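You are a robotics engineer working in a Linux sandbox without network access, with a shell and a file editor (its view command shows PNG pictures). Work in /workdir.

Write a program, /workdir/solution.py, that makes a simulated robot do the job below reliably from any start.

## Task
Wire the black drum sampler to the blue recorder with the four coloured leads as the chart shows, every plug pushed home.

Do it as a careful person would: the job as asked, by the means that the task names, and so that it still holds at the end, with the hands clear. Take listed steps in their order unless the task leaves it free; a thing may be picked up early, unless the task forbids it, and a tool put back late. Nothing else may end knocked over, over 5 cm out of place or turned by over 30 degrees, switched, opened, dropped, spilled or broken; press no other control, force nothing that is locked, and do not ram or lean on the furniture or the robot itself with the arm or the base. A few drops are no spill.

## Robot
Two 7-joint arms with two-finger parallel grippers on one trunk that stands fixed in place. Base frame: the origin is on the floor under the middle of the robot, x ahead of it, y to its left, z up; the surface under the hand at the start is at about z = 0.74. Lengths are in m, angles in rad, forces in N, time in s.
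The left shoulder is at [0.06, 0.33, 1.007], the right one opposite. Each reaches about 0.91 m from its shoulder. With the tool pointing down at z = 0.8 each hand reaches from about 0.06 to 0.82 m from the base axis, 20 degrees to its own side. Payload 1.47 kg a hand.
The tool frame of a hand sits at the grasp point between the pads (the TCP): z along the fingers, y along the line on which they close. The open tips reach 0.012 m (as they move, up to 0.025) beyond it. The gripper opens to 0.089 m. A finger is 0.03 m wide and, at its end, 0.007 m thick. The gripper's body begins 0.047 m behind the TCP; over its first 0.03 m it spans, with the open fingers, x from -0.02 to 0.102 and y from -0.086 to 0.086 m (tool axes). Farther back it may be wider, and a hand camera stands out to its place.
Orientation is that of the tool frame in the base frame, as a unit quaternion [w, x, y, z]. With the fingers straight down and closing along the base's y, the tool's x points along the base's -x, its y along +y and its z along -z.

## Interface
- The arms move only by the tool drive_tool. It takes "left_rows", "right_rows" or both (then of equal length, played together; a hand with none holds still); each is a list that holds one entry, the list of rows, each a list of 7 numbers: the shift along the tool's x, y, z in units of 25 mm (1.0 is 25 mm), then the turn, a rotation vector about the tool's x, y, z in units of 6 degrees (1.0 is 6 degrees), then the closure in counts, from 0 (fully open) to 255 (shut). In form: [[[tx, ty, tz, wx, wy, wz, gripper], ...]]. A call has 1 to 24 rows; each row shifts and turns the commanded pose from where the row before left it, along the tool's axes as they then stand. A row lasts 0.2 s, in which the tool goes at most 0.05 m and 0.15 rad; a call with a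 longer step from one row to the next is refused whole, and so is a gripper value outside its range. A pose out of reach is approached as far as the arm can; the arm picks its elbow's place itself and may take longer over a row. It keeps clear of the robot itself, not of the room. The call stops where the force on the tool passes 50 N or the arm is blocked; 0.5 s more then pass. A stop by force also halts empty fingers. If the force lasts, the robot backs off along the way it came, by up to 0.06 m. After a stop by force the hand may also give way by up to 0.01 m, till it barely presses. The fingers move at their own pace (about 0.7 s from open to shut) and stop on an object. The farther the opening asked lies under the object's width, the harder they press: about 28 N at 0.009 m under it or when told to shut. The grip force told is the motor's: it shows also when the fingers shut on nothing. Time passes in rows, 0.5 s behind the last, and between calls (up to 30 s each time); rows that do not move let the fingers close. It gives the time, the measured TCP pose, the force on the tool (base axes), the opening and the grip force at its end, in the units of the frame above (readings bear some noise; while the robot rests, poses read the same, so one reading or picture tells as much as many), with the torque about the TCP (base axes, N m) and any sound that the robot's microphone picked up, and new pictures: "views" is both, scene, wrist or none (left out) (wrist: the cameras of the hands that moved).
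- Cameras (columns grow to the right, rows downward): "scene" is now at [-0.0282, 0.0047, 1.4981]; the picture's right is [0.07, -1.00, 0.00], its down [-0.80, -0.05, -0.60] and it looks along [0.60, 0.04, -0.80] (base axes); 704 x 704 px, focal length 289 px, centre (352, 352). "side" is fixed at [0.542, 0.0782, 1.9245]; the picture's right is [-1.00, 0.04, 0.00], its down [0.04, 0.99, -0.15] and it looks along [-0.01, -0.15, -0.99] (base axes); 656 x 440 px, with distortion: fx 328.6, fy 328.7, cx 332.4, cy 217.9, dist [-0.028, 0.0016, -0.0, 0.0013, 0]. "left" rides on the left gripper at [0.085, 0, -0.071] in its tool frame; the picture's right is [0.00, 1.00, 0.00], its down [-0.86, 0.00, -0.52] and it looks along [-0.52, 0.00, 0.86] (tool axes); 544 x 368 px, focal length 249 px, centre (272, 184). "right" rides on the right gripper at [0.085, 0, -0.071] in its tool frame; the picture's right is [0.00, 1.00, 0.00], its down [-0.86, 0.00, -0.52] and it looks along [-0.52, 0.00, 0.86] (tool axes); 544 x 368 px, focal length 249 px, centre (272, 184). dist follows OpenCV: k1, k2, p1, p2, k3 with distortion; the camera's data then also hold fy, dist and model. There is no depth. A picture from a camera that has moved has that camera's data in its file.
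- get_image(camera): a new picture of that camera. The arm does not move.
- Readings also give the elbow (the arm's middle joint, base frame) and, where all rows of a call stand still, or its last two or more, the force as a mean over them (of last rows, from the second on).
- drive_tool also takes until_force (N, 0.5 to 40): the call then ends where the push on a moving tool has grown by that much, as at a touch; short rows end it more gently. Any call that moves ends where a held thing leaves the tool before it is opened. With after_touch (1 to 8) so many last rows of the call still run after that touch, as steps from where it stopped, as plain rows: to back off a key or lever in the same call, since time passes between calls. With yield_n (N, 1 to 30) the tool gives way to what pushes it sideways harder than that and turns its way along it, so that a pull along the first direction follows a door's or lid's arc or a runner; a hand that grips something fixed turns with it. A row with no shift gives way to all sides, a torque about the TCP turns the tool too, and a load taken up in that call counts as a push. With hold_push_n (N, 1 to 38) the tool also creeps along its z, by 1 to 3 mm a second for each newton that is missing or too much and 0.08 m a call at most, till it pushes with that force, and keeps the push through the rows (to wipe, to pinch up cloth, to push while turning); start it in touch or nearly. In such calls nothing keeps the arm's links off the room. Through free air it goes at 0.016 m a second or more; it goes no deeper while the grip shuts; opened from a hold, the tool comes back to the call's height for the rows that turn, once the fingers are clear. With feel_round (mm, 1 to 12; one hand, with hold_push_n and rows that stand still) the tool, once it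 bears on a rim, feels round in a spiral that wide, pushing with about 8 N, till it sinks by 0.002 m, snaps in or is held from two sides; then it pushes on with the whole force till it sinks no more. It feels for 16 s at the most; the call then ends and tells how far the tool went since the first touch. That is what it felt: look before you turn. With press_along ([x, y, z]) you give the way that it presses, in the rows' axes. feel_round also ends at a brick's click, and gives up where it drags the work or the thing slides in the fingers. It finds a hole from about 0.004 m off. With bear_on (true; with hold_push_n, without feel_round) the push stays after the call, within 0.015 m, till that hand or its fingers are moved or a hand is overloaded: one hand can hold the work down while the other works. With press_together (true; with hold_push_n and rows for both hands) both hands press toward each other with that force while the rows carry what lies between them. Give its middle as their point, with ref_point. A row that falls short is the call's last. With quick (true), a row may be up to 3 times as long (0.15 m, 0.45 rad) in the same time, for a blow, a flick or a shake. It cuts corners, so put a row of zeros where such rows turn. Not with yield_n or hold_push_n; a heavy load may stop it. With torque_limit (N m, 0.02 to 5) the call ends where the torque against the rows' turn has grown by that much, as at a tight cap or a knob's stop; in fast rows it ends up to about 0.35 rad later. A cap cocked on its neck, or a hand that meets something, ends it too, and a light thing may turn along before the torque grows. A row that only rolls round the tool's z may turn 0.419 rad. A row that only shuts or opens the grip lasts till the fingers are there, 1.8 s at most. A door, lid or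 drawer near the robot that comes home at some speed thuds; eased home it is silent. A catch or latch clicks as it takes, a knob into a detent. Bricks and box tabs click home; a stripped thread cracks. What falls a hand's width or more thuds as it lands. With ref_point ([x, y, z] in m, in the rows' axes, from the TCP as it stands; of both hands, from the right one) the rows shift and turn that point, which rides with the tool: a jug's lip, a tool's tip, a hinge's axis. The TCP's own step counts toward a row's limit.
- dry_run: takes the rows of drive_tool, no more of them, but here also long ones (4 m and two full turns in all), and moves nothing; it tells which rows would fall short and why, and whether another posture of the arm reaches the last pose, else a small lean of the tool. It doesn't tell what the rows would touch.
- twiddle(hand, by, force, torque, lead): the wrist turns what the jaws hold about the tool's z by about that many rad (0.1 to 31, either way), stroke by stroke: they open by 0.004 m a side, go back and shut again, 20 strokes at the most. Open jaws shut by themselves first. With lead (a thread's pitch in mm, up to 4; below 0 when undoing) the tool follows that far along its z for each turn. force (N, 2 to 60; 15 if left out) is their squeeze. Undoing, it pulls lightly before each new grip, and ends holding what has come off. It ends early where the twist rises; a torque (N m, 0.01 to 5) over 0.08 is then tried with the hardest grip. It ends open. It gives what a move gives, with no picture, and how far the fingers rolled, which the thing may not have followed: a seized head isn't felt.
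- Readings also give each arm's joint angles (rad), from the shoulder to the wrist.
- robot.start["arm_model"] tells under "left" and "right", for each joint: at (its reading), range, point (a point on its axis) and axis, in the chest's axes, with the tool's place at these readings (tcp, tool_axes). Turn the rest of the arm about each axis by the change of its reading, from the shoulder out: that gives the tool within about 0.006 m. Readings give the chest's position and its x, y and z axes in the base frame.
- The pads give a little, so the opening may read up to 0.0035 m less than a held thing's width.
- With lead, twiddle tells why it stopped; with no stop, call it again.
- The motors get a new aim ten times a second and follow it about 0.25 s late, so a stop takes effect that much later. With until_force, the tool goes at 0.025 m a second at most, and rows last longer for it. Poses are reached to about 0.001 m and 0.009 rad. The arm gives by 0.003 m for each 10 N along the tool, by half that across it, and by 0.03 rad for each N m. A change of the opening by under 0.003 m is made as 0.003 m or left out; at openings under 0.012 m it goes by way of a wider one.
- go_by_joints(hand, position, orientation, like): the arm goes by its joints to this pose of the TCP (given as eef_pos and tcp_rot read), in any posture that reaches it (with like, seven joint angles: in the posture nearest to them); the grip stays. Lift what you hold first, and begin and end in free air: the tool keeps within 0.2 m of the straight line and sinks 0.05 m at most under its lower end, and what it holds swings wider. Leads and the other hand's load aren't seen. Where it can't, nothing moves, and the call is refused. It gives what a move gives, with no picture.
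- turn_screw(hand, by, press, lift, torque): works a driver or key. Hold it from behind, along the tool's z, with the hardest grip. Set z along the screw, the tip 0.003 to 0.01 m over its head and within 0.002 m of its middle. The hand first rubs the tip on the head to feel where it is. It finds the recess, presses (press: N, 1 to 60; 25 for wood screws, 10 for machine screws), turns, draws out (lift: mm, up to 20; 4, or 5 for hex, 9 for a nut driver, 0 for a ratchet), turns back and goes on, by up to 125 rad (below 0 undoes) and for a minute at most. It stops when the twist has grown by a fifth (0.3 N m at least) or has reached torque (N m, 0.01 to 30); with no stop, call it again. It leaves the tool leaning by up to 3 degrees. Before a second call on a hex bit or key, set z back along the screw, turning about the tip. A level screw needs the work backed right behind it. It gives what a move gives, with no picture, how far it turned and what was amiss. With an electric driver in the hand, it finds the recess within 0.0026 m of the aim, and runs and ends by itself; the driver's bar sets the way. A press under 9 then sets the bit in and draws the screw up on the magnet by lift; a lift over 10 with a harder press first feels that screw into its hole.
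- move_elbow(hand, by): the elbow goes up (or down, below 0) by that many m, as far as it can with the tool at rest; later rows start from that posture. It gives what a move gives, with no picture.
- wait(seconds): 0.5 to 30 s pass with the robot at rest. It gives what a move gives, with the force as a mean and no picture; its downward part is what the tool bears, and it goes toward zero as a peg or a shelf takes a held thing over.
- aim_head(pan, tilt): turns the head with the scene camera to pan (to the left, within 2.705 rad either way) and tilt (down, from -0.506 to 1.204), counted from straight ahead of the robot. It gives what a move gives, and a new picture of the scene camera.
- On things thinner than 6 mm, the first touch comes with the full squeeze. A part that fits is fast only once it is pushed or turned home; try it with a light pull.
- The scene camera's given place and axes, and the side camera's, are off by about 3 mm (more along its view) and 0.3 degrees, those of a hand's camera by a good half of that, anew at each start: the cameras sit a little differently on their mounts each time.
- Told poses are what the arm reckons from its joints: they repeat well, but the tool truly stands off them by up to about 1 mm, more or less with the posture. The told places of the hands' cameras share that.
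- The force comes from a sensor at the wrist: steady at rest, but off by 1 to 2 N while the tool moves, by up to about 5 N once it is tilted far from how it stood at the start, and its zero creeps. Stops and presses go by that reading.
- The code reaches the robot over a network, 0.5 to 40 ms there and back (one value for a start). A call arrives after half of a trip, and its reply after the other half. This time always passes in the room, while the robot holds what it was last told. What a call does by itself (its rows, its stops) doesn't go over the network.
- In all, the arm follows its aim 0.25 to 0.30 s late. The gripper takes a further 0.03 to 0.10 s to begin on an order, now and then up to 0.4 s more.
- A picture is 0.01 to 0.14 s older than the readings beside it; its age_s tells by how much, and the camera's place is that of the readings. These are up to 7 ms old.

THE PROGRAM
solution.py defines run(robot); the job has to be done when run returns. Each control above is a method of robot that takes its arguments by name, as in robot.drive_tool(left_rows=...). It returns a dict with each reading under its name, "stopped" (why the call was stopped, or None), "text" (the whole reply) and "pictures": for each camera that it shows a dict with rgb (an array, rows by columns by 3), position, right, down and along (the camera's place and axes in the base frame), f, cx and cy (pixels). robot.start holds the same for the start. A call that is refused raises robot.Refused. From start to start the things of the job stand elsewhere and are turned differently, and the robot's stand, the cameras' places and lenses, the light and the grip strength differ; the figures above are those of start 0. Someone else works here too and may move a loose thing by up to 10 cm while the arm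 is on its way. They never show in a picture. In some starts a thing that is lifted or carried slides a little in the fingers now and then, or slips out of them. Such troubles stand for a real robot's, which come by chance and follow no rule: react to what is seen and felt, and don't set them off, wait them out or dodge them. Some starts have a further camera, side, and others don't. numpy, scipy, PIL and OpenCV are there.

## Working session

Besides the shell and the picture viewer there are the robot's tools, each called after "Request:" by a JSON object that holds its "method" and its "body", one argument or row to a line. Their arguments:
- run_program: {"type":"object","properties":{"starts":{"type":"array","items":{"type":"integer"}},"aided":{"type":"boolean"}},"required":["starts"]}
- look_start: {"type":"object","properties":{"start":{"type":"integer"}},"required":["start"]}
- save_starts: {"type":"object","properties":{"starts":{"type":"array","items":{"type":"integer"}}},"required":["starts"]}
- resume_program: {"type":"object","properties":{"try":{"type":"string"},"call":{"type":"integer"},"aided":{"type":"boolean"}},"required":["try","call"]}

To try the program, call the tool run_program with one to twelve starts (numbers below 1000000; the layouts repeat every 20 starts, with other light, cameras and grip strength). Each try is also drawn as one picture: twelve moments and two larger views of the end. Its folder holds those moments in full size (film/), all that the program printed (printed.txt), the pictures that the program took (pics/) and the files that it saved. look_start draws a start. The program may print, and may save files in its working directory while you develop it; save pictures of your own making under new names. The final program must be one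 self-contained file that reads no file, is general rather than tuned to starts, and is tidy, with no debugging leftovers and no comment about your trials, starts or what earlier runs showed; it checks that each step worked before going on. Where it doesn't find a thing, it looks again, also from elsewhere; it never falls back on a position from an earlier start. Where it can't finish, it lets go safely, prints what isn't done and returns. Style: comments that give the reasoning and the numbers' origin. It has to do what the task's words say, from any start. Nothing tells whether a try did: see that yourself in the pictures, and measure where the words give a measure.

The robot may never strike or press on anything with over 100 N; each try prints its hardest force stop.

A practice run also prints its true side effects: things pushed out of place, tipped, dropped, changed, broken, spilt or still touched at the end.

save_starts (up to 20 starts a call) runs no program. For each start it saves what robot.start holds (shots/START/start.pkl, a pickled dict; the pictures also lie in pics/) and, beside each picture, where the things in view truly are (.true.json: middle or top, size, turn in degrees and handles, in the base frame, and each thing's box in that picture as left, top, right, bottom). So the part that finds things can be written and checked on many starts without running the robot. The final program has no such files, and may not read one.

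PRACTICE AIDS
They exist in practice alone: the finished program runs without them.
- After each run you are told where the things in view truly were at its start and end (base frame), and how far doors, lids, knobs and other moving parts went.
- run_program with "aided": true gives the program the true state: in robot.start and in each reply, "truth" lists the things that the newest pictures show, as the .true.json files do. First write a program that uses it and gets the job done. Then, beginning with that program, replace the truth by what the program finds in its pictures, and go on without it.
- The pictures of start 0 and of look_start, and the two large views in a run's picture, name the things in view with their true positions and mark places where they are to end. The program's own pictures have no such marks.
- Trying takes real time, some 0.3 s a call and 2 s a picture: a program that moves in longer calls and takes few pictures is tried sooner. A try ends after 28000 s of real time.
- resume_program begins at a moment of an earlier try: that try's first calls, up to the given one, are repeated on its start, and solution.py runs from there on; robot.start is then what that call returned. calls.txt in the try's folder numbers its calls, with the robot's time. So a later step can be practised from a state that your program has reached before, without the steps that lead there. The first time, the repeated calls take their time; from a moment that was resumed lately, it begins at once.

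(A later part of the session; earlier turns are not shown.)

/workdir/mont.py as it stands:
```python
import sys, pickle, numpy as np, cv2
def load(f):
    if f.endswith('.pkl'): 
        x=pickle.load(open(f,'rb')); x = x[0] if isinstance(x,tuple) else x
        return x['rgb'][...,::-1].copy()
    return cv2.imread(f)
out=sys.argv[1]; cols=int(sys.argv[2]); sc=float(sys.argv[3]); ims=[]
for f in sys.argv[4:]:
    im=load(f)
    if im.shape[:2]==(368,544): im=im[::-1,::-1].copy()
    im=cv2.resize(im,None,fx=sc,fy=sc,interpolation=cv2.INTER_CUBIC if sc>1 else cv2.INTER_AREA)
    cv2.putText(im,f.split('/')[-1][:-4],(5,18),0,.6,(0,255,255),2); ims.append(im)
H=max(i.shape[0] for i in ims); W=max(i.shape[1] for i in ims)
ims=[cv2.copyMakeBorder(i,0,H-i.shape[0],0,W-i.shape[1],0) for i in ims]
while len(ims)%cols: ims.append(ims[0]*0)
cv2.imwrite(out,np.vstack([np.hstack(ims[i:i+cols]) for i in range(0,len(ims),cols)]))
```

```bash
cd /workdir && cat src/d_shapes.py src/e_plugs.py; sed -n 45,70p src/e_view_in_hand.py
```

```text
# ---------------------------------------------------------------------------------------------
# Shapes that the gripper keeps clear of, and that hide parts of a picture

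class Solid:
    """A convex body, given by its corners."""

    def __init__(self, corners):
        self.corners = np.array(corners)
        self.faces = ConvexHull(self.corners).equations

    def distance(self, points):
        """How far the nearest of the points stays outside (a little more, near a corner)."""
        return (points @ self.faces[:, :3].T + self.faces[:, 3]).max(1).min()


def block(origin, yaw, along, across, heights):
    """An upright block with these (from, to) extents about a point, turned by yaw."""
    return Solid([origin + a * heading(yaw) + b * heading(yaw + np.pi / 2) + h * Z
                  for a in along for b in across for h in heights])


def box_solid(panel):
    return block(panel.middle * (1, 1, 0), panel.yaw, (0, BOX_DEPTH), (-BOX_WIDTH / 2, BOX_WIDTH / 2),
                 (TABLE_Z, BOX_TOP))


def chart_solid(bars, yaw):
    """The leaning board and its prop.  The bars' middle lies 0.035 right of the board's."""
    slope = np.tan(CHART_LEAN)
    foot = bars + 0.035 * heading(yaw + np.pi / 2) - (bars[2] - TABLE_Z) * (Z + slope * heading(yaw))
    outline = (0, 0), (slope * CHART_HEIGHT, CHART_HEIGHT), (0.19, 0)
    return Solid([foot + a * heading(yaw) + h * Z + side * CHART_WIDTH / 2 * heading(yaw + np.pi / 2)
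                  for a, h in outline for side in (-1, 1)])


def finger_sections(gap):
    """(z, inner y, outer y) along a finger in the tool's frame, from its tip to its knuckle."""
    tip = TIP_Z - 0.012 * ramp(gap, 0.035, 0.089)
    widths = (0.0, 0.007), (0.018, 0.007), (0.022, 0.010), (0.036, 0.011), (0.042, 0.018), (0.054, 0.033)
    return [(tip - up, gap / 2, gap / 2 + width) for up, width in widths]


def gripper_points(gap):
    """Points all over the outside of the gripper, its camera and the wrist, in the tool's frame."""
    points = [(x, side * y, z) for z, inner, outer in finger_sections(gap)
              for x in (-FINGER_HALF, 0, FINGER_HALF) for y in (inner, outer) for side in (-1, 1)]
    # The body's figures are the task's; with the fingers nearly shut its links stand in to 0.06.
    half = max(0.06, gap / 2 + 0.042)
    for z in (-0.047, -0.06, -0.08, -0.11):
        points += [(x, y, z) for x in (-0.02, 0, 0.02) for y in np.linspace(-half, half, 7)]
        points += [(x, y, z) for x in (0.04, 0.06, 0.08, 0.102) for y in np.linspace(-0.045, 0.045, 5)]
    points += [(0.048 * np.cos(a), 0.048 * np.sin(a), z)
               for a in np.arange(0, 2 * np.pi, np.pi / 6) for z in np.arange(-0.09, -0.3, -0.03)]
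    return np.array(points)


def finger_solids(position, rotation, gap):
    """The two fingers of a hand in this pose."""
    return [Solid([position + rotation @ (x, side * y, z) for z, inner, outer in finger_sections(gap)
                   for x in (-FINGER_HALF, FINGER_HALF) for y in (inner, outer)]) for side in (-1, 1)]


# ---------------------------------------------------------------------------------------------
# Plugs and cords on the table

# From the most that the grey table and the other leads show of a tint, to what the lead itself shows.
TINT_RANGE = {"red": (0.08, 0.35), "yellow": (0.12, 0.4), "green": (0.05, 0.25)}
PLUG_SCORE = 0.42   # a plug in plain view scores 0.7 to 1, a half-hidden one about 0.5
CORD_STEP = 0.008   # two cord widths: short enough to follow its tightest bends


class Plug:
    """A plug that lies on the table: the middle of its barrel, the way its pin points, and the map that shows it."""

    def __init__(self, colour, middle, yaw, table, score=0.0):
        self.colour, self.middle, self.yaw, self.table, self.score = colour, middle, wrap(yaw), table, score

    def at(self, along):
        """The point of its axis so far from its tail."""
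        return self.middle + (along - BARREL_MIDDLE) * heading(self.yaw)

    def moved(self, pivot, shift, turn):
        """The plug turned about a point, and shifted."""
        middle = pivot + shift + Rotation.from_rotvec(turn * Z).apply(self.middle - pivot)
        return Plug(self.colour, middle, self.yaw + turn, self.table)

    def solid(self):
        return block(self.at(0), self.yaw, (0, PLUG_LENGTH), (-BARREL_R, BARREL_R), (-BARREL_R, BARREL_R))


class TableMap:
    """A picture straightened onto the plugs' level, a millimetre to the pixel, and what is where in it.

    The layers run from 0 to 1: two for each lead's colour, and "dark" for small black things.
    """
    STEP = 0.001

    def __init__(self, view, middle, width, depth, hiding):
        self.grid = plane_grid(np.array([*middle[:2], PLUG_Z]), -Y, -X, width, depth, self.STEP)
        self.eye = view.position
        hidden = np.zeros(view.rgb.shape[:2], np.uint8)
        for solid in hiding:
            outline = cv2.convexHull(np.clip(view.project(solid.corners), -5000, 5000).astype(np.int32))
            cv2.fillConvexPoly(hidden, outline, 1)
        seen = view.sees(self.grid) & (view.sample(self.grid, hidden) == 0)
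        rgb = view.sample(self.grid)
        # A median over three barrel widths gives the table's colour, in light and in shade.
        table = cv2.medianBlur(np.clip(rgb, 0, 255).astype(np.uint8), 41) + np.float32(1)
        layers = {**self._coloured(rgb, table), **self._white(rgb, table.mean(-1), view.sample(self.grid, view.burnt)),
                  "dark": ramp(rgb.max(-1) / table.mean(-1), 0.78, 0.38), "seen": 1.0}
        self.layers = {name: (layer * seen).astype(np.float32) for name, layer in layers.items()}

    @staticmethod
    def _coloured(rgb, table):
        tint, table_tint, layers = tints(rgb), tints(table), {}
        glare = ramp(rgb.max(-1) / np.minimum(table.max(-1), 225), 1.0, 1.1)
        for colour, span in TINT_RANGE.items():
            plain = layers[colour + " cord"] = ramp(tint[colour], *span)
            # Glare pales up to 9 mm of a barrel's width, and may leave a white streak in it.
            pale = ramp(tint[colour] - table_tint[colour], 0.02, 0.07) * cv2.dilate(plain, disc(19))
            filled = cv2.morphologyEx(np.maximum(plain, pale), cv2.MORPH_CLOSE, disc(9))
            layers[colour] = np.maximum(plain, glare * filled)
        return layers

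    @staticmethod
    def _white(rgb, table, burnt):
        grey = cv2.GaussianBlur(rgb.mean(-1), (0, 0), 0.7)
        colourless = ramp(np.ptp(rgb, axis=-1) / (grey + 12), 0.4, 0.25)
        # In bright light the white runs into the camera's limit and has less to spare.  Where the
        # table is burnt out as well, only its shadow sets a barrel off.
        spare = np.clip(0.45 * (255 / table - 1), 0.08, 0.22)
        white = np.maximum(ramp((grey / table - 1) / spare, 0.2, 1.0), burnt)
        # A white cord outshines both its sides; a bright patch of table beside a shadow doesn't.
        sides = cv2.morphologyEx(grey, cv2.MORPH_OPEN, disc(11)) + 1
        cord = ramp((grey / sides - 1) / spare, 0.3, 0.8) * np.maximum(ramp(grey / table, 0.95, 1.05), burnt)
        return {"white": white * colourless, "white cord": cord * colourless}

    def read(self, layer, points):
        """A layer's values at these places (x, y)."""
        offset = (self.grid[0, 0, :2] - points[..., :2]) / self.STEP
        return ndimage.map_coordinates(self.layers[layer], np.moveaxis(offset, -1, 0), order=1)

    def shows(self, plug):
        """Whether the place of this plug is in plain view."""
        return self.read("seen", np.array([plug.at(s) for s in np.linspace(-0.02, BARREL_END + 0.01, 8)])).min() > 0.9

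    def patch(self, layer, poses, along, across, rounded=True):
        """A layer at these mm along and across each pose (x, y, yaw): [pose, across, along].

        A rounded thing looks the wider the more it is seen from its side, and the patch widens with it.
        """
        x, y, yaw = np.atleast_2d(poses).T[:, :, None, None]
        a, b = np.array(np.meshgrid(along, across)) * 0.001
        if rounded:
            aside = (self.eye[1] - y) * np.cos(yaw) - (self.eye[0] - x) * np.sin(yaw)
            b = b * np.hypot(1, aside / (self.eye[2] - PLUG_Z))
        points = [x + a * np.cos(yaw) - b * np.sin(yaw), y + a * np.sin(yaw) + b * np.cos(yaw)]
        return self.read(layer, np.stack(points, -1))

    def likeness(self, colour, poses):
        """How like a plug the map is with the barrel's middle at each pose; 1 at best."""
        def mean(layer, along, across):
            return self.patch(layer, poses, along, across).mean((1, 2))

        # The colour ends at the barrel's flanks and corners.  The clearer side counts most, since the
        # lead's other plug, or burnt-out table, may lie against the other.
        beyond = np.sort([mean(colour, np.linspace(-14, 14, 5), (9 * side, 11 * side))
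                          + 0.5 * mean(colour, (-25, -22, 22, 25), (6 * side,)) for side in (-1, 1)], axis=0)
        barrel = mean(colour, np.linspace(-16, 16, 9), (-5, -4, 0, 4, 5)) - 0.8 * beyond[0] - 0.2 * beyond[1]
        # The relief is black and narrow, though its shadow may lie on one side.
        relief = (mean("dark", (-27, -24.5, -22), (-1.5, 0, 1.5))
                  - np.minimum(mean("dark", (-27, -24), (-8,)), mean("dark", (-27, -24), (8,))))
        cord = self.patch(colour, poses, (-38, -42, -46), np.linspace(-8, 8, 11)).max(1).mean(1)
        return ramp(barrel, 0.2, 1.0) * ramp(relief, 0.15, 0.7) * (0.7 + 0.3 * cord)

    def centred(self, colour, pose):
        """The pose moved onto the middle line of barrel and relief, and along it till the relief is in its place."""
        across, along = np.arange(-10, 10.1, 0.5), np.arange(-35, 15.1, 1.0)
        for _ in range(3):
            body = self.patch(colour, pose, along, across)[0]
            relief = self.patch("dark", pose, along, across)[0] ** 2 * (np.abs(across) < 5)[:, None]
            mass = np.where(along < -21, relief * (along > -28), body * (along > -15)) + 1e-6
            slope, side = np.polyfit(along, across @ mass / mass.sum(0), 1, w=np.sqrt(mass.sum(0)))
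            # No light hides the relief's black, nor does a barrel's shadow reach its middle line.
            black = ramp(relief[np.abs(across) < 2].min(0), 0.05, 0.3) * (along < -11) + 1e-6
            ahead = along @ black / black.sum() + 1000 * (BARREL_MIDDLE - RELIEF_END / 2)
            shift = ahead * heading(pose[2]) + side * heading(pose[2] + np.pi / 2)
            pose = pose + (*shift[:2] * 0.001, slope)
        return pose

    def plugs(self):
        """The plugs that show, the clearest first."""
        return distinct(plug for colour in COLOURS for plug in self._candidates(colour))

    def _candidates(self, colour):
        # A 9 mm mean keeps a barrel and loses a cord.
        thick = cv2.blur(cv2.blur(self.layers[colour], (9, 9)), (5, 5))
        alone = thick - cv2.blur(self.layers[colour], (33, 33))
        by_relief = cv2.dilate(self.layers["dark"], np.ones((65, 65))) > 0.6
        peaks = (alone == ndimage.maximum_filter(alone, 13)) & (alone > 0.2) & by_relief
        for seed in self.grid[peaks][np.argsort(-alone[peaks])[:40]]:
            poses = np.array([[*(seed + shift * heading(yaw))[:2], yaw]
                              for yaw in np.arange(0, 2 * np.pi, np.pi / 18) for shift in np.arange(-4, 5) * 0.003])
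            scores = self.likeness(colour, poses)
            if scores.max() > 0.6 * PLUG_SCORE:
                pose = self.centred(colour, poses[scores.argmax()])
                score = self.likeness(colour, pose)[0]
                # Centring goes astray where part of the plug is hidden.
                pose = pose if score > 0.6 * scores.max() else poses[scores.argmax()]
                if max(score, scores.max()) > PLUG_SCORE:
                    yield Plug(colour, np.array([*pose[:2], PLUG_Z]), pose[2], self, max(score, scores.max()))

    def ridge(self, colour, poses, along):
        """How like a cord the map is over this stretch (mm) of each pose's line; 1 at best."""
        lines = self.patch(colour + " cord", poses, along, (-6, -1, 0, 1, 6)).mean(2)
        return lines[:, 1:4].mean(1) - lines[:, [0, 4]].min(1)

    def shown_at(self, points):
        """Where points in space show in the map: what lies higher, farther from the camera."""
        return self.eye + (points - self.eye) * (PLUG_Z - self.eye[2]) / (points[..., 2:] - self.eye[2])

    def cord(self, colour, tail, yaw):
        """Follows a cord from the tail of a plug that points along yaw, for as long as it shows plainly.

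        Returns (length from the tail, point, yaw of the way back to the tail) at every second step.
        """
        points, yaw = [self.shown_at(tail)], yaw + np.pi
        turns = np.linspace(-0.6, 0.6, 25)
        while len(points) * CORD_STEP < CORD_LENGTH:
            # Looking 20 mm ahead bridges a cord that lies across.
            scores = self.ridge(colour, [(*points[-1][:2], yaw + turn) for turn in turns], np.arange(4, 21, 2))
            best = np.argmax(scores - 0.15 * np.abs(turns))
            if scores[best] < 0.15:
                break
            yaw += turns[best]
            points.append(points[-1] + CORD_STEP * heading(yaw))
        return [(CORD_STEP * i, points[i], bearing(points[i - 2] - points[i + 2]))
                for i in range(4, len(points) - 2, 2)]

    def cord_near(self, colour, point, yaw, reach):
        """This point moved aside, by so much at most, onto a cord that runs about along yaw; and the cord's yaw.

        The point is None if there is no such cord.
        """
        poses = np.array([(*(point + aside * heading(yaw + np.pi / 2))[:2], yaw + turn)
                          for aside in np.arange(-reach, reach + 1e-4, 0.001) for turn in np.linspace(-0.4, 0.4, 9)])
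        scores = self.ridge(colour, poses, np.arange(-14, 15, 2))
        x, y, yaw = poses[scores.argmax()]
        return np.array([x, y, point[2]]) if scores.max() > 0.25 else None, yaw

    def clutter(self, colour, points, yaw, inner, outer):
        """The most that other leads cover of two strips, as long as a finger is wide, beside any of these points."""
        across = np.linspace(inner, outer, 8) * 1000
        poses = [(x, y, yaw) for x, y, _ in self.shown_at(points)]
        strips = poses, np.linspace(-18, 18, 19), np.append(-across, across)
        return sum(self.patch(other + " cord", *strips, rounded=False).mean((1, 2)).max()
                   for other in COLOURS if other != colour)


def distinct(plugs):
    """Of plugs that share a barrel or a relief only the clearest; the clearest first."""
    kept = []
    for plug in sorted(plugs, key=lambda p: -p.score):
        if all(np.linalg.norm(plug.at(along) - other.at(along)) > 0.011
               for other in kept for along in (RELIEF_END / 2, BARREL_MIDDLE)):
            kept.append(plug)
    return kept


    # The sides are sharpest at the barrel's rear, which is nearest to the camera and free of glare.
    return (rear + front - BARREL_END) / 2, front - rear - BARREL_END, middle(rear + 0.018, rear + 0.028)


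def ring_over_pin(view, jack, yaw):
    """Where on the panel the ring shows, within 7 mm of this jack's place; or None."""
    step, half = 0.00025, 40
    # The straightened picture leans with the hand, so that the pin always comes from below.
    aside = view.axes[0] - (view.axes[0] @ heading(yaw)) * heading(yaw)
    aside /= np.linalg.norm(aside)
    grid = plane_grid(jack, aside, np.cross(aside, heading(yaw)), 0.034, 0.034, step)
    down, across = np.mgrid[-half:half + 1, -half:half + 1] * step
    radius = np.hypot(down, across)
    # The pin hides the ring's foot, and the fingers come close to its sides.
    shown = (radius < 0.01) & (np.abs(across) < RING_R) & ((down < 0.001) | (np.abs(across) > 0.005))
    score = cv2.matchTemplate(view.sample(grid)[..., 0], ring_shape(radius), cv2.TM_CCOEFF_NORMED,
                              mask=shown.astype(np.float32))
    row, column = np.unravel_index(np.argmax(np.nan_to_num(score)), score.shape)
    return grid[row + half, column + half] if score[row, column] > 0.6 else None
```

Request:
{"method": "run_program", "body": {
  "starts": [220,221,222,223,224,225,226,227,228,229,230,231],
  "aided": false
}}

```text
start 220: the program ran to its end; ended at 1161 s after 813 calls; force stops 1, the hardest at 52 N; side effects: none; picture: runs/062_start220/film.png
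truly, at the start (base frame, m): red lead middle [0.407, 0.349, 0.743]; red plug middle [0.52, 0.443, 0.747], turned -61.0 degrees; red plug middle [0.547, 0.395, 0.747], turned -61.0 degrees; yellow lead middle [0.619, -0.226, 0.743]; yellow plug middle [0.767, -0.251, 0.747], turned -125.0 degrees; yellow plug middle [0.735, -0.296, 0.747], turned -125.0 degrees; green lead middle [0.478, 0.213, 0.743]; green plug middle [0.604, 0.289, 0.747], turned -70.0 degrees; green plug middle [0.624, 0.237, 0.747], turned -70.0 degrees; white lead middle [0.573, -0.373, 0.743]; white plug middle [0.72, -0.386, 0.747], turned -106.0 degrees; white plug middle [0.705, -0.44, 0.747], turned -106.0 degrees; black pickup middle [0.466, -0.66, 0.755], turned -90.0 degrees; gold pickup middle [0.466, -0.75, 0.755], turned -90.0 degrees; pickup ring middle [0.576, -0.66, 0.744], turned -90.0 degrees; pickup ring middle [0.576, -0.75, 0.744], turned -90.0 degrees
truly, at the end (base frame, m): red lead middle [0.484, 0.023, 0.77]; red plug middle [0.583, -0.125, 0.785], turned -90.0 degrees; red plug middle [0.583, 0.165, 0.785], turned -90.0 degrees; yellow lead middle [0.543, -0.069, 0.798]; yellow plug middle [0.552, -0.076, 0.754], turned -92.0 degrees; yellow plug middle [0.582, -0.045, 0.785], turned -90.0 degrees; green lead middle [0.528, -0.05, 0.763]; green plug middle [0.583, 0.085, 0.785], turned -90.0 degrees; green plug middle [0.583, -0.165, 0.785], turned -90.0 degrees; white lead middle [0.455, -0.023, 0.77]; white plug middle [0.583, -0.085, 0.785], turned -90.0 degrees; white plug middle [0.583, 0.045, 0.785], turned -89.0 degrees; black pickup middle [0.466, -0.66, 0.755], turned -90.0 degrees; gold pickup middle [0.466, -0.75, 0.755], turned -90.0 degrees; pickup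 ring middle [0.576, -0.66, 0.744], turned -90.0 degrees; pickup ring middle [0.576, -0.75, 0.744], turned -90.0 degrees
truly, parts that move: second window handle turns from 0 (shut) to 90 (open) degrees: 0 at the start, 0 to 0 on the way, 0 at the end
yellow lead: no way was found to take the plug; trying again
yellow lead: no way was found to take the plug; trying again
yellow lead: no way was found to take the plug; trying again
yellow lead: no way was found to take the plug; trying again
yellow lead: no way was found to take the plug; trying again
yellow lead: no way was found to take the plug; trying again
yellow lead: no way was found to take the plug; trying again
yellow lead: no way was found to take the plug; trying again
yellow lead: no way was found to take the plug; trying again
yellow lead: no way was found to take the plug; trying again
yellow lead: no way was found to take the plug; trying again
yellow lead: no way was found to take the plug; trying again
yellow lead: no way was found to take the plug; trying again
yellow lead: no way was found to take the plug; trying again
yellow lead: no way was found to take the plug; trying again
yellow lead: no way was found to take the plug; trying again
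yellow lead: no way was found to take the plug; trying again
yellow lead: no way was found to take the plug; trying again
Not done: the yellow lead is not in the sampler.

start 221: the program ran to its end; ended at 666 s after 410 calls; force stops 0; side effects: none; picture: runs/062_start221/film.png
truly, at the start (base frame, m): red lead middle [0.562, 0.445, 0.743]; red plug middle [0.709, 0.438, 0.747], turned -104.0 degrees; red plug middle [0.696, 0.384, 0.747], turned -104.0 degrees; yellow lead middle [0.586, -0.217, 0.743]; yellow plug middle [0.732, -0.234, 0.747], turned -107.0 degrees; yellow plug middle [0.716, -0.287, 0.747], turned -107.0 degrees; green lead middle [0.515, 0.208, 0.743]; green plug middle [0.645, 0.277, 0.747], turned -73.0 degrees; green plug middle [0.662, 0.223, 0.747], turned -73.0 degrees; white lead middle [0.67, -0.337, 0.743]; white plug middle [0.812, -0.376, 0.747], turned -116.0 degrees; white plug middle [0.787, -0.426, 0.747], turned -116.0 degrees; black pickup middle [0.516, -0.66, 0.755], turned -90.0 degrees; gold pickup middle [0.516, -0.75, 0.755], turned -90.0 degrees; pickup ring middle [0.626, -0.66, 0.744], turned -90.0 degrees; pickup ring middle [0.626, -0.75, 0.744], turned -90.0 degrees
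truly, at the end (base frame, m): red lead middle [0.535, 0.024, 0.77]; red plug middle [0.633, -0.125, 0.785], turned -91.0 degrees; red plug middle [0.633, 0.165, 0.785], turned -90.0 degrees; yellow lead middle [0.584, 0.073, 0.759]; yellow plug middle [0.633, 0.125, 0.785], turned -90.0 degrees; yellow plug middle [0.633, -0.045, 0.785], turned -90.0 degrees; green lead middle [0.581, -0.053, 0.768]; green plug middle [0.633, 0.085, 0.785], turned -90.0 degrees; green plug middle [0.633, -0.165, 0.785], turned -90.0 degrees; white lead middle [0.506, -0.018, 0.767]; white plug middle [0.633, -0.085, 0.785], turned -90.0 degrees; white plug middle [0.633, 0.045, 0.785], turned -89.0 degrees; black pickup middle [0.516, -0.66, 0.755], turned -90.0 degrees; gold pickup middle [0.516, -0.75, 0.755], turned -90.0 degrees; pickup ring middle [0.626, -0.66, 0.744], turned -90.0 degrees; pickup ring middle [0.626, -0.75, 0.744], turned -90.0 degrees

start 222: the program ran to its end; ended at 918 s after 582 calls; force stops 0; side effects: none; picture: runs/062_start222/film.png
truly, at the start (base frame, m): red lead middle [0.443, 0.352, 0.743]; red plug middle [0.589, 0.369, 0.747], turned -94.0 degrees; red plug middle [0.585, 0.313, 0.747], turned -94.0 degrees; yellow lead middle [0.405, -0.24, 0.743]; yellow plug middle [0.55, -0.269, 0.747], turned -112.0 degrees; yellow plug middle [0.529, -0.321, 0.747], turned -112.0 degrees; green lead middle [0.417, 0.186, 0.743]; green plug middle [0.558, 0.226, 0.747], turned -85.0 degrees; green plug middle [0.563, 0.171, 0.747], turned -85.0 degrees; white lead middle [0.538, -0.354, 0.743]; white plug middle [0.672, -0.29, 0.747], turned -103.0 degrees; white plug middle [0.659, -0.344, 0.747], turned -103.0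 degrees; wiring chart middle [0.778, 0.075, 0.873], turned -90.0 degrees
truly, at the end (base frame, m): red lead middle [0.425, -0.026, 0.776]; red plug middle [0.533, -0.175, 0.785], turned -90.0 degrees; red plug middle [0.533, 0.115, 0.785], turned -90.0 degrees; yellow lead middle [0.416, -0.011, 0.759]; yellow plug middle [0.533, -0.095, 0.785], turned -90.0 degrees; yellow plug middle [0.533, 0.075, 0.785], turned -90.0 degrees; green lead middle [0.429, -0.091, 0.766]; green plug middle [0.533, -0.215, 0.785], turned -91.0 degrees; green plug middle [0.531, 0.035, 0.785], turned -89.0 degrees; white lead middle [0.406, -0.099, 0.767]; white plug middle [0.533, -0.005, 0.785], turned -90.0 degrees; white plug middle [0.533, -0.135, 0.785], turned -90.0 degrees; black pickup middle [0.416, -0.71, 0.755], turned -90.0 degrees; pickup ring middle [0.526, -0.71, 0.744], turned -90.0 degrees; gold pickup middle [0.416, -0.8, 0.755], turned -90.0 degrees; pickup ring middle [0.526, -0.8, 0.744], turned -90.0 degrees
truly, parts that move: second window handle turns from 0 (shut) to 90 (open) degrees: 0 at the start, 0 to 0 on the way, 0 at the end
white lead: the fingers did not get down to the table; trying again
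white lead: the fingers did not get down to the table; trying again

start 223: the program ran to its end; ended at 625 s after 390 calls; force stops 0; side effects: none; picture: runs/062_start223/film.png
truly, at the start (base frame, m): red lead middle [0.452, 0.474, 0.741]; red plug middle [0.59, 0.421, 0.747], turned -122.0 degrees; red plug middle [0.56, 0.374, 0.747], turned -122.0 degrees; yellow lead middle [0.452, -0.198, 0.743]; yellow plug middle [0.597, -0.225, 0.747], turned -111.0 degrees; yellow plug middle [0.576, -0.277, 0.747], turned -111.0 degrees; green lead middle [0.521, 0.335, 0.743]; green plug middle [0.666, 0.315, 0.747], turned -109.0 degrees; green plug middle [0.648, 0.262, 0.747], turned -109.0 degrees; white lead middle [0.476, -0.388, 0.743]; white plug middle [0.617, -0.346, 0.747], turned -84.0 degrees; white plug middle [0.622, -0.402, 0.747], turned -84.0 degrees
truly, at the end (base frame, m): red lead middle [0.506, 0.01, 0.769]; red plug middle [0.583, 0.165, 0.785], turned -90.0 degrees; red plug middle [0.583, -0.125, 0.785], turned -90.0 degrees; yellow lead middle [0.534, 0.073, 0.758]; yellow plug middle [0.583, 0.125, 0.785], turned -90.0 degrees; yellow plug middle [0.583, -0.045, 0.785], turned -90.0 degrees; green lead middle [0.49, -0.043, 0.759]; green plug middle [0.583, -0.165, 0.785], turned -90.0 degrees; green plug middle [0.583, 0.085, 0.785], turned -89.0 degrees; white lead middle [0.456, -0.019, 0.764]; white plug middle [0.583, -0.085, 0.785], turned -90.0 degrees; white plug middle [0.583, 0.045, 0.785], turned -89.0 degrees; black pickup middle [0.466, -0.66, 0.755], turned -90.0 degrees; gold pickup middle [0.466, -0.75, 0.755], turned -90.0 degrees; pickup ring middle [0.576, -0.66, 0.744], turned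 -90.0 degrees; pickup ring middle [0.576, -0.75, 0.744], turned -90.0 degrees

start 224: the program ran to its end; ended at 657 s after 412 calls; force stops 0; side effects: none; picture: runs/062_start224/film.png
truly, at the start (base frame, m): red lead middle [0.418, 0.379, 0.743]; red plug middle [0.564, 0.397, 0.747], turned -94.0 degrees; red plug middle [0.56, 0.341, 0.747], turned -94.0 degrees; yellow lead middle [0.569, -0.245, 0.743]; yellow plug middle [0.711, -0.209, 0.747], turned -87.0 degrees; yellow plug middle [0.715, -0.264, 0.747], turned -87.0 degrees; green lead middle [0.389, 0.275, 0.743]; green plug middle [0.535, 0.291, 0.747], turned -95.0 degrees; green plug middle [0.531, 0.235, 0.747], turned -95.0 degrees; white lead middle [0.454, -0.363, 0.743]; white plug middle [0.598, -0.396, 0.747], turned -114.0 degrees; white plug middle [0.575, -0.447, 0.747], turned -114.0 degrees; wiring chart middle [0.774, 0.145, 0.873], turned -89.0 degrees
truly, at the end (base frame, m): red lead middle [0.45, 0.021, 0.767]; red plug middle [0.533, -0.125, 0.785], turned -91.0 degrees; red plug middle [0.533, 0.165, 0.785], turned -89.0 degrees; yellow lead middle [0.462, 0.063, 0.764]; yellow plug middle [0.533, 0.125, 0.785], turned -90.0 degrees; yellow plug middle [0.533, -0.045, 0.785], turned -90.0 degrees; green lead middle [0.433, -0.042, 0.764]; green plug middle [0.533, -0.165, 0.785], turned -91.0 degrees; green plug middle [0.533, 0.085, 0.785], turned -90.0 degrees; white lead middle [0.407, -0.017, 0.765]; white plug middle [0.533, -0.085, 0.785], turned -90.0 degrees; white plug middle [0.533, 0.045, 0.785], turned -90.0 degrees; black pickup middle [0.416, -0.66, 0.755], turned -90.0 degrees; pickup ring middle [0.526, -0.66, 0.744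], turned -90.0 degrees; gold pickup middle [0.416, -0.75, 0.755], turned -90.0 degrees; pickup ring middle [0.526, -0.75, 0.744], turned -90.0 degrees
truly, parts that move: second window handle turns from 0 (shut) to 90 (open) degrees: 0 at the start, 0 to 0 on the way, 0 at the end

start 225: the program ran to its end; ended at 900 s after 541 calls; force stops 0; side effects: none; picture: runs/062_start225/film.png
truly, at the start (base frame, m): red lead middle [0.535, 0.355, 0.743]; red plug middle [0.666, 0.422, 0.747], turned -74.0 degrees; red plug middle [0.682, 0.368, 0.747], turned -74.0 degrees; yellow lead middle [0.465, -0.303, 0.744]; yellow plug middle [0.604, -0.242, 0.747], turned -76.0 degrees; yellow plug middle [0.607, -0.299, 0.747], turned -75.0 degrees; green lead middle [0.361, 0.278, 0.743]; green plug middle [0.502, 0.319, 0.747], turned -81.0 degrees; green plug middle [0.508, 0.261, 0.747], turned -86.0 degrees; white lead middle [0.396, -0.378, 0.743]; white plug middle [0.534, -0.36, 0.747], turned -97.0 degrees; white plug middle [0.546, -0.412, 0.747], turned -95.0 degrees; wiring chart middle [0.773, 0.107, 0.873], turned -91.0 degrees
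truly, at the end (base frame, m): red lead middle [0.427, 0.02, 0.775]; red plug middle [0.533, -0.125, 0.785], turned -90.0 degrees; red plug middle [0.533, 0.165, 0.785], turned -90.0 degrees; yellow lead middle [0.429, -0.007, 0.773]; yellow plug middle [0.533, -0.045, 0.785], turned -90.0 degrees; yellow plug middle [0.533, 0.125, 0.785], turned -90.0 degrees; green lead middle [0.443, -0.043, 0.764]; green plug middle [0.533, -0.165, 0.785], turned -90.0 degrees; green plug middle [0.533, 0.085, 0.785], turned -90.0 degrees; white lead middle [0.397, -0.028, 0.768]; white plug middle [0.533, 0.045, 0.785], turned -90.0 degrees; white plug middle [0.533, -0.085, 0.785], turned -90.0 degrees; black pickup middle [0.416, -0.66, 0.755], turned -90.0 degrees; pickup ring middle [0.526, -0.66, 0.744], turned -90.0 degrees; gold pickup middle [0.416, -0.75, 0.755], turned -90.0 degrees; pickup ring middle [0.526, -0.75, 0.744], turned -90.0 degrees
truly, parts that move: second window handle turns from 0 (shut) to 90 (open) degrees: 0 at the start, 0 to 0 on the way, 0 at the end
white lead: no way was found to take the plug; trying again
white lead: no way was found to take the plug; trying again
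white lead: no way was found to take the plug; trying again
white lead: no way was found to take the plug; trying again
white lead: the fingers did not get down to the table; trying again

start 226: the program ran to its end; ended at 601 s after 376 calls; force stops 0; side effects: none; picture: runs/062_start226/film.png
truly, at the start (base frame, m): red lead middle [0.406, 0.223, 0.743]; red plug middle [0.534, 0.297, 0.747], turned -71.0 degrees; red plug middle [0.552, 0.244, 0.747], turned -71.0 degrees; yellow lead middle [0.469, -0.363, 0.743]; yellow plug middle [0.616, -0.356, 0.747], turned -98.0 degrees; yellow plug middle [0.608, -0.411, 0.747], turned -98.0 degrees; green lead middle [0.381, 0.127, 0.743]; green plug middle [0.513, 0.193, 0.747], turned -74.0 degrees; green plug middle [0.528, 0.139, 0.747], turned -74.0 degrees; white lead middle [0.387, -0.576, 0.743]; white plug middle [0.507, -0.491, 0.747], turned -65.0 degrees; white plug middle [0.53, -0.542, 0.747], turned -65.0 degrees; wiring chart middle [0.728, 0.025, 0.873], turned -90.0 degrees
truly, at the end (base frame, m): red lead middle [0.383, -0.073, 0.772]; red plug middle [0.483, -0.225, 0.785], turned -90.0 degrees; red plug middle [0.483, 0.065, 0.785], turned -90.0 degrees; yellow lead middle [0.367, -0.06, 0.759]; yellow plug middle [0.483, -0.145, 0.785], turned -90.0 degrees; yellow plug middle [0.483, 0.025, 0.785], turned -90.0 degrees; green lead middle [0.427, -0.151, 0.767]; green plug middle [0.483, -0.015, 0.785], turned -90.0 degrees; green plug middle [0.483, -0.265, 0.785], turned -90.0 degrees; white lead middle [0.356, -0.12, 0.768]; white plug middle [0.483, -0.185, 0.785], turned -90.0 degrees; white plug middle [0.483, -0.055, 0.785], turned -90.0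 degrees; black pickup middle [0.366, -0.76, 0.755], turned -90.0 degrees; pickup ring middle [0.476, -0.76, 0.744], turned -90.0 degrees; gold pickup middle [0.366, -0.85, 0.755], turned -90.0 degrees; tailpiece middle [0.596, -0.79, 0.746], turned -90.0 degrees
truly, parts that move: second window handle turns from 0 (shut) to 90 (open) degrees: 0 at the start, 0 to 0 on the way, 0 at the end

start 227: the program ran to its end; ended at 1180 s after 752 calls; force stops 0; side effects: none; picture: runs/062_start227/film.png
truly, at the start (base frame, m): red lead middle [0.585, 0.25, 0.744]; red plug middle [0.703, 0.338, 0.747], turned -64.0 degrees; red plug middle [0.728, 0.288, 0.747], turned -64.0 degrees; yellow lead middle [0.457, -0.369, 0.744]; yellow plug middle [0.597, -0.328, 0.747], turned -85.0 degrees; yellow plug middle [0.604, -0.383, 0.747], turned -85.0 degrees; green lead middle [0.459, 0.21, 0.743]; green plug middle [0.604, 0.185, 0.747], turned -111.0 degrees; green plug middle [0.584, 0.132, 0.747], turned -111.0 degrees; white lead middle [0.591, -0.405, 0.743]; white plug middle [0.738, -0.414, 0.747], turned -105.0 degrees; white plug middle [0.724, -0.468, 0.747], turned -105.0 degrees
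truly, at the end (base frame, m): red lead middle [0.497, -0.079, 0.774]; red plug middle [0.583, -0.225, 0.785], turned 90.0 degrees; red plug middle [0.583, 0.065, 0.785], turned -90.0 degrees; yellow lead middle [0.462, -0.06, 0.767]; yellow plug middle [0.583, -0.145, 0.785], turned -90.0 degrees; yellow plug middle [0.583, 0.025, 0.785], turned -89.0 degrees; green lead middle [0.559, -0.091, 0.791]; green plug middle [0.583, -0.264, 0.785], turned -90.0 degrees; green plug middle [0.583, -0.015, 0.785], turned -90.0 degrees; white lead middle [0.456, -0.12, 0.765]; white plug middle [0.583, -0.185, 0.785], turned -90.0 degrees; white plug middle [0.583, -0.055, 0.785], turned -90.0 degrees; black pickup middle [0.466, -0.76, 0.755], turned -90.0 degrees; pickup ring middle [0.576, -0.76, 0.744], turned -90.0 degrees; gold pickup middle [0.466, -0.85, 0.755], turned -90.0 degrees; pickup ring middle [0.576, -0.85, 0.744], turned -90.0 degrees
green lead: the pin did not find the jack; trying again
yellow lead: the fingers did not get down to the table; trying again

start 228: the program ran to its end; ended at 795 s after 512 calls; force stops 0; side effects: none; picture: runs/062_start228/film.png
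truly, at the start (base frame, m): red lead middle [0.302, 0.34, 0.742]; red plug middle [0.446, 0.37, 0.747], turned -89.0 degrees; red plug middle [0.447, 0.315, 0.747], turned -89.0 degrees; yellow lead middle [0.548, -0.321, 0.743]; yellow plug middle [0.643, -0.209, 0.747], turned -52.0 degrees; yellow plug middle [0.678, -0.253, 0.747], turned -52.0 degrees; green lead middle [0.415, 0.359, 0.744]; green plug middle [0.557, 0.385, 0.747], turned -87.0 degrees; green plug middle [0.56, 0.329, 0.747], turned -87.0 degrees; white lead middle [0.378, -0.402, 0.743]; white plug middle [0.48, -0.295, 0.747], turned -55.0 degrees; white plug middle [0.512, -0.341, 0.747], turned -54.0 degrees; wiring chart middle [0.734, 0.189, 0.873], turned -90.0 degrees
truly, at the end (base frame, m): red lead middle [0.392, 0.072, 0.766]; red plug middle [0.483, -0.075, 0.785], turned -90.0 degrees; red plug middle [0.483, 0.215, 0.785], turned -89.0 degrees; yellow lead middle [0.362, 0.089, 0.768]; yellow plug middle [0.483, 0.005, 0.785], turned -90.0 degrees; yellow plug middle [0.483, 0.175, 0.785], turned -89.0 degrees; green lead middle [0.386, 0.01, 0.766]; green plug middle [0.483, -0.115, 0.785], turned -91.0 degrees; green plug middle [0.483, 0.135, 0.785], turned -90.0 degrees; white lead middle [0.355, 0.029, 0.765]; white plug middle [0.483, -0.035, 0.785], turned -90.0 degrees; white plug middle [0.483, 0.095, 0.785], turned -90.0 degrees; black pickup middle [0.366, -0.61, 0.755], turned -90.0 degrees; pickup ring middle [0.476, -0.61, 0.744], turned -90.0 degrees; gold pickup middle [0.366, -0.7, 0.755], turned -90.0 degrees; pickup ring middle [0.476, -0.7, 0.744], turned -90.0 degrees
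truly, parts that move: second window handle turns from 0 (shut) to 90 (open) degrees: 0 at the start, 0 to 0 on the way, 0 at the end
white lead: the fingers did not get down to the table; trying again

start 229: the program ran to its end; ended at 625 s after 393 calls; force stops 0; side effects: none; picture: runs/062_start229/film.png
truly, at the start (base frame, m): red lead middle [0.581, 0.457, 0.743]; red plug middle [0.722, 0.496, 0.747], turned -86.0 degrees; red plug middle [0.727, 0.44, 0.747], turned -86.0 degrees; yellow lead middle [0.379, -0.12, 0.742]; yellow plug middle [0.52, -0.081, 0.747], turned -86.0 degrees; yellow plug middle [0.525, -0.136, 0.747], turned -86.0 degrees; green lead middle [0.449, 0.375, 0.743]; green plug middle [0.592, 0.338, 0.747], turned -115.0 degrees; green plug middle [0.568, 0.288, 0.747], turned -115.0 degrees; white lead middle [0.453, -0.396, 0.743]; white plug middle [0.586, -0.333, 0.747], turned -75.0 degrees; white plug middle [0.6, -0.387, 0.747], turned -75.0 degrees
truly, at the end (base frame, m): red lead middle [0.474, 0.072, 0.778]; red plug middle [0.583, -0.075, 0.785], turned -90.0 degrees; red plug middle [0.583, 0.215, 0.785], turned -90.0 degrees; yellow lead middle [0.466, 0.089, 0.76]; yellow plug middle [0.583, 0.005, 0.785], turned -90.0 degrees; yellow plug middle [0.583, 0.175, 0.785], turned -90.0 degrees; green lead middle [0.48, 0.008, 0.765]; green plug middle [0.583, -0.115, 0.785], turned -91.0 degrees; green plug middle [0.582, 0.135, 0.785], turned -90.0 degrees; white lead middle [0.456, 0.029, 0.763]; white plug middle [0.583, -0.035, 0.785], turned -90.0 degrees; white plug middle [0.583, 0.095, 0.785], turned -90.0 degrees; black pickup middle [0.466, -0.61, 0.755], turned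 -90.0 degrees; gold pickup middle [0.466, -0.7, 0.755], turned -90.0 degrees; pickup ring middle [0.576, -0.61, 0.744], turned -90.0 degrees; pickup ring middle [0.576, -0.7, 0.744], turned -90.0 degrees

start 230: the program ran to its end; ended at 669 s after 420 calls; force stops 0; side effects: none; picture: runs/062_start230/film.png
truly, at the start (base frame, m): red lead middle [0.53, 0.584, 0.737]; red plug middle [0.672, 0.543, 0.747], turned -118.0 degrees; red plug middle [0.645, 0.494, 0.747], turned -119.0 degrees; yellow lead middle [0.485, -0.222, 0.742]; yellow plug middle [0.607, -0.139, 0.747], turned -67.0 degrees; yellow plug middle [0.629, -0.19, 0.747], turned -67.0 degrees; green lead middle [0.62, 0.395, 0.743]; green plug middle [0.765, 0.423, 0.747], turned -90.0 degrees; green plug middle [0.764, 0.367, 0.747], turned -90.0 degrees; white lead middle [0.759, -0.26, 0.743]; white plug middle [0.853, -0.147, 0.747], turned -50.0 degrees; white plug middle [0.888, -0.189, 0.747], turned -50.0 degrees; gold pickup middle [0.566, -0.65, 0.755], turned -90.0 degrees; black pickup middle [0.566, -0.56, 0.755], turned -90.0 degrees; pickup ring middle [0.676, -0.65, 0.744], turned -90.0 degrees; pickup ring middle [0.676, -0.56, 0.744], turned -90.0 degrees
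truly, at the end (base frame, m): red lead middle [0.602, 0.109, 0.772]; red plug middle [0.683, 0.265, 0.785], turned -89.0 degrees; red plug middle [0.683, -0.025, 0.785], turned -90.0 degrees; yellow lead middle [0.569, 0.139, 0.756]; yellow plug middle [0.683, 0.055, 0.785], turned -90.0 degrees; yellow plug middle [0.683, 0.225, 0.785], turned -90.0 degrees; green lead middle [0.585, 0.058, 0.761]; green plug middle [0.683, -0.065, 0.785], turned -90.0 degrees; green plug middle [0.683, 0.185, 0.785], turned -90.0 degrees; white lead middle [0.556, 0.079, 0.763]; white plug middle [0.683, 0.015, 0.785], turned -90.0 degrees; white plug middle [0.683, 0.145, 0.785], turned -90.0 degrees; black pickup middle [0.566, -0.56, 0.755], turned -90.0 degrees; gold pickup middle [0.566, -0.65, 0.755], turned -90.0 degrees; pickup ring middle [0.676, -0.56, 0.744], turned -90.0 degrees; pickup ring middle [0.676, -0.65, 0.744], turned -90.0 degrees

start 231: the program ran to its end; ended at 747 s after 422 calls; force stops 0; side effects: none; picture: runs/062_start231/film.png
truly, at the start (base frame, m): red lead middle [0.513, 0.471, 0.743]; red plug middle [0.658, 0.494, 0.747], turned -92.0 degrees; red plug middle [0.656, 0.438, 0.747], turned -92.0 degrees; yellow lead middle [0.495, -0.269, 0.743]; yellow plug middle [0.625, -0.2, 0.747], turned -73.0 degrees; yellow plug middle [0.641, -0.254, 0.747], turned -73.0 degrees; green lead middle [0.308, 0.365, 0.743]; green plug middle [0.451, 0.33, 0.747], turned -114.0 degrees; green plug middle [0.428, 0.28, 0.747], turned -114.0 degrees; white lead middle [0.482, -0.386, 0.743]; white plug middle [0.615, -0.324, 0.747], turned -76.0 degrees; white plug middle [0.629, -0.378, 0.747], turned -76.0 degrees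; wiring chart middle [0.722, 0.175, 0.873], turned -90.0 degrees
truly, at the end (base frame, m): red lead middle [0.372, 0.073, 0.778]; red plug middle [0.483, -0.075, 0.785], turned -90.0 degrees; red plug middle [0.483, 0.215, 0.785], turned -90.0 degrees; yellow lead middle [0.365, 0.087, 0.762]; yellow plug middle [0.483, 0.005, 0.785], turned -90.0 degrees; yellow plug middle [0.483, 0.175, 0.785], turned -90.0 degrees; green lead middle [0.382, 0.01, 0.764]; green plug middle [0.483, -0.115, 0.785], turned -91.0 degrees; green plug middle [0.483, 0.135, 0.785], turned -89.0 degrees; white lead middle [0.355, 0.029, 0.763]; white plug middle [0.483, -0.035, 0.785], turned -90.0 degrees; white plug middle [0.483, 0.095, 0.785], turned -89.0 degrees; black pickup middle [0.366, -0.61, 0.755], turned -90.0 degrees; pickup ring middle [0.476, -0.61, 0.744], turned -90.0 degrees; gold pickup middle [0.366, -0.7, 0.755], turned -90.0 degrees; pickup ring middle [0.476, -0.7, 0.744], turned -90.0 degrees
truly, parts that move: second window handle turns from 0 (shut) to 90 (open) degrees: 0 at the start, 0 to 0 on the way, 0 at the end
yellow lead: the pin did not find the jack; trying again
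```

View /workdir/runs/062_start220/film.png

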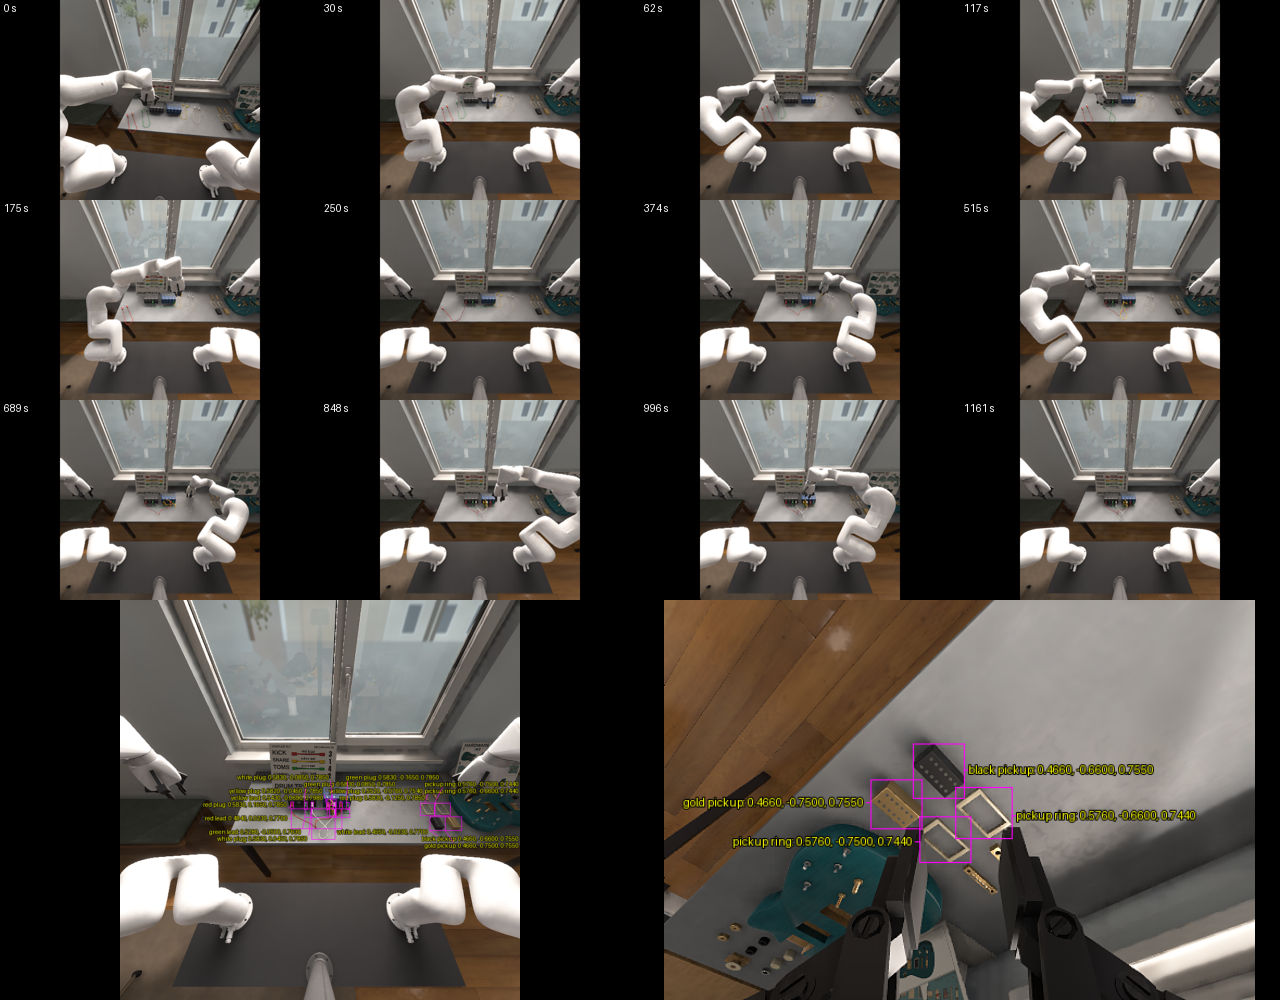

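```bash
cd /workdir; grep -n -i "stop\|force" runs/062_start220/calls.txt | head; cat tmp/mont.py; awk '$4=="get_image"{printf "%s:%s ",$1,$2}' runs/062_start220/calls.txt
```

```text
import glob, cv2, numpy as np, sys, os
run, n, cols, sc = sys.argv[1], int(sys.argv[2]), int(sys.argv[3]), float(sys.argv[4])
fs = sorted((f for f in glob.glob(f'/workdir/runs/{run}/pics/*.png') if '/000_' not in f), key=lambda f: int(os.path.basename(f).split('_')[0]))[-n:]
def ld(f):
    im = cv2.imread(f)
    im = im[::-1, ::-1] if im.shape[:2] == (368, 544) else cv2.resize(im[200:470, 150:550], (544, 368))
    return cv2.resize(im, None, fx=sc, fy=sc, interpolation=cv2.INTER_AREA)
ims = [ld(f) for f in fs]
while len(ims) % cols: ims.append(ims[0]*0)
cv2.imwrite('/workdir/tmp/m.png', np.vstack([np.hstack(ims[i:i+cols]) for i in range(0, len(ims), cols)]))
8:17.3 11:19.1 16:28.1 19:30.1 22:32.5 26:36.4 29:38.5 35:47.2 38:49.4 43:57.0 56:87.5 77:114.0 80:117.1 94:153.9 118:181.4 123:189.2 128:197.4 146:231.6 164:254.1 167:256.8 184:303.8 203:329.1 206:332.9 225:366.0 228:368.8 245:411.1 270:441.6 273:443.4 276:445.8 279:449.1 282:452.0 285:454.4 291:464.4 294:466.9 297:469.6 300:471.9 303:474.3 308:482.2 311:483.9 314:486.2 317:488.9 320:492.0 323:494.6 328:504.8 331:507.4 334:510.1 337:512.4 340:515.2 345:524.6 348:527.1 367:572.5 370:574.4 373:577.6 376:580.2 379:584.0 386:595.5 389:597.8 392:601.0 395:603.8 398:606.9 405:618.5 412:630.6 415:632.9 418:636.1 421:638.8 424:642.5 431:653.4 434:655.6 441:667.1 448:677.4 465:719.5 487:744.3 490:747.2 508:791.9 529:818.4 532:822.0 539:833.3 546:843.6 549:845.9 552:848.4 555:851.2 558:853.7 561:856.3 566:864.7 569:867.2 572:870.0 575:872.4 578:874.8 583:882.3 586:884.6 589:887.1 592:889.8 595:892.2 598:894.9 603:903.1 606:905.8 609:908.6 612:911.0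 615:913.6 620:923.1 623:924.9 630:935.4 633:937.2 636:939.7 639:942.4 642:945.3 649:956.1 652:958.3 655:960.8 658:963.5 661:966.0 664:968.5 669:977.6 672:980.1 675:982.8 678:985.2 681:987.6 686:995.9 689:998.2 692:1001.5 695:1004.2 698:1006.6 701:1009.0 706:1017.2 709:1019.9 712:1022.6 715:1025.0 718:1027.5 723:1037.0 726:1039.8 733:1050.0 736:1051.8 739:1054.2 742:1056.9 745:1060.8 752:1071.9 759:1082.9 766:1094.3 773:1105.5 780:1115.7 783:1118.0 786:1120.5 789:1123.2 792:1126.0 799:1137.0 805:1147.1 811:1156.6 
```

```bash
cd /workdir && python3 pic.py 062_start220 tmp/v.png 4 0.75 329 333 366 369 411 441.6 443 464 527 572 595 1156
```

```text
(no output)
```

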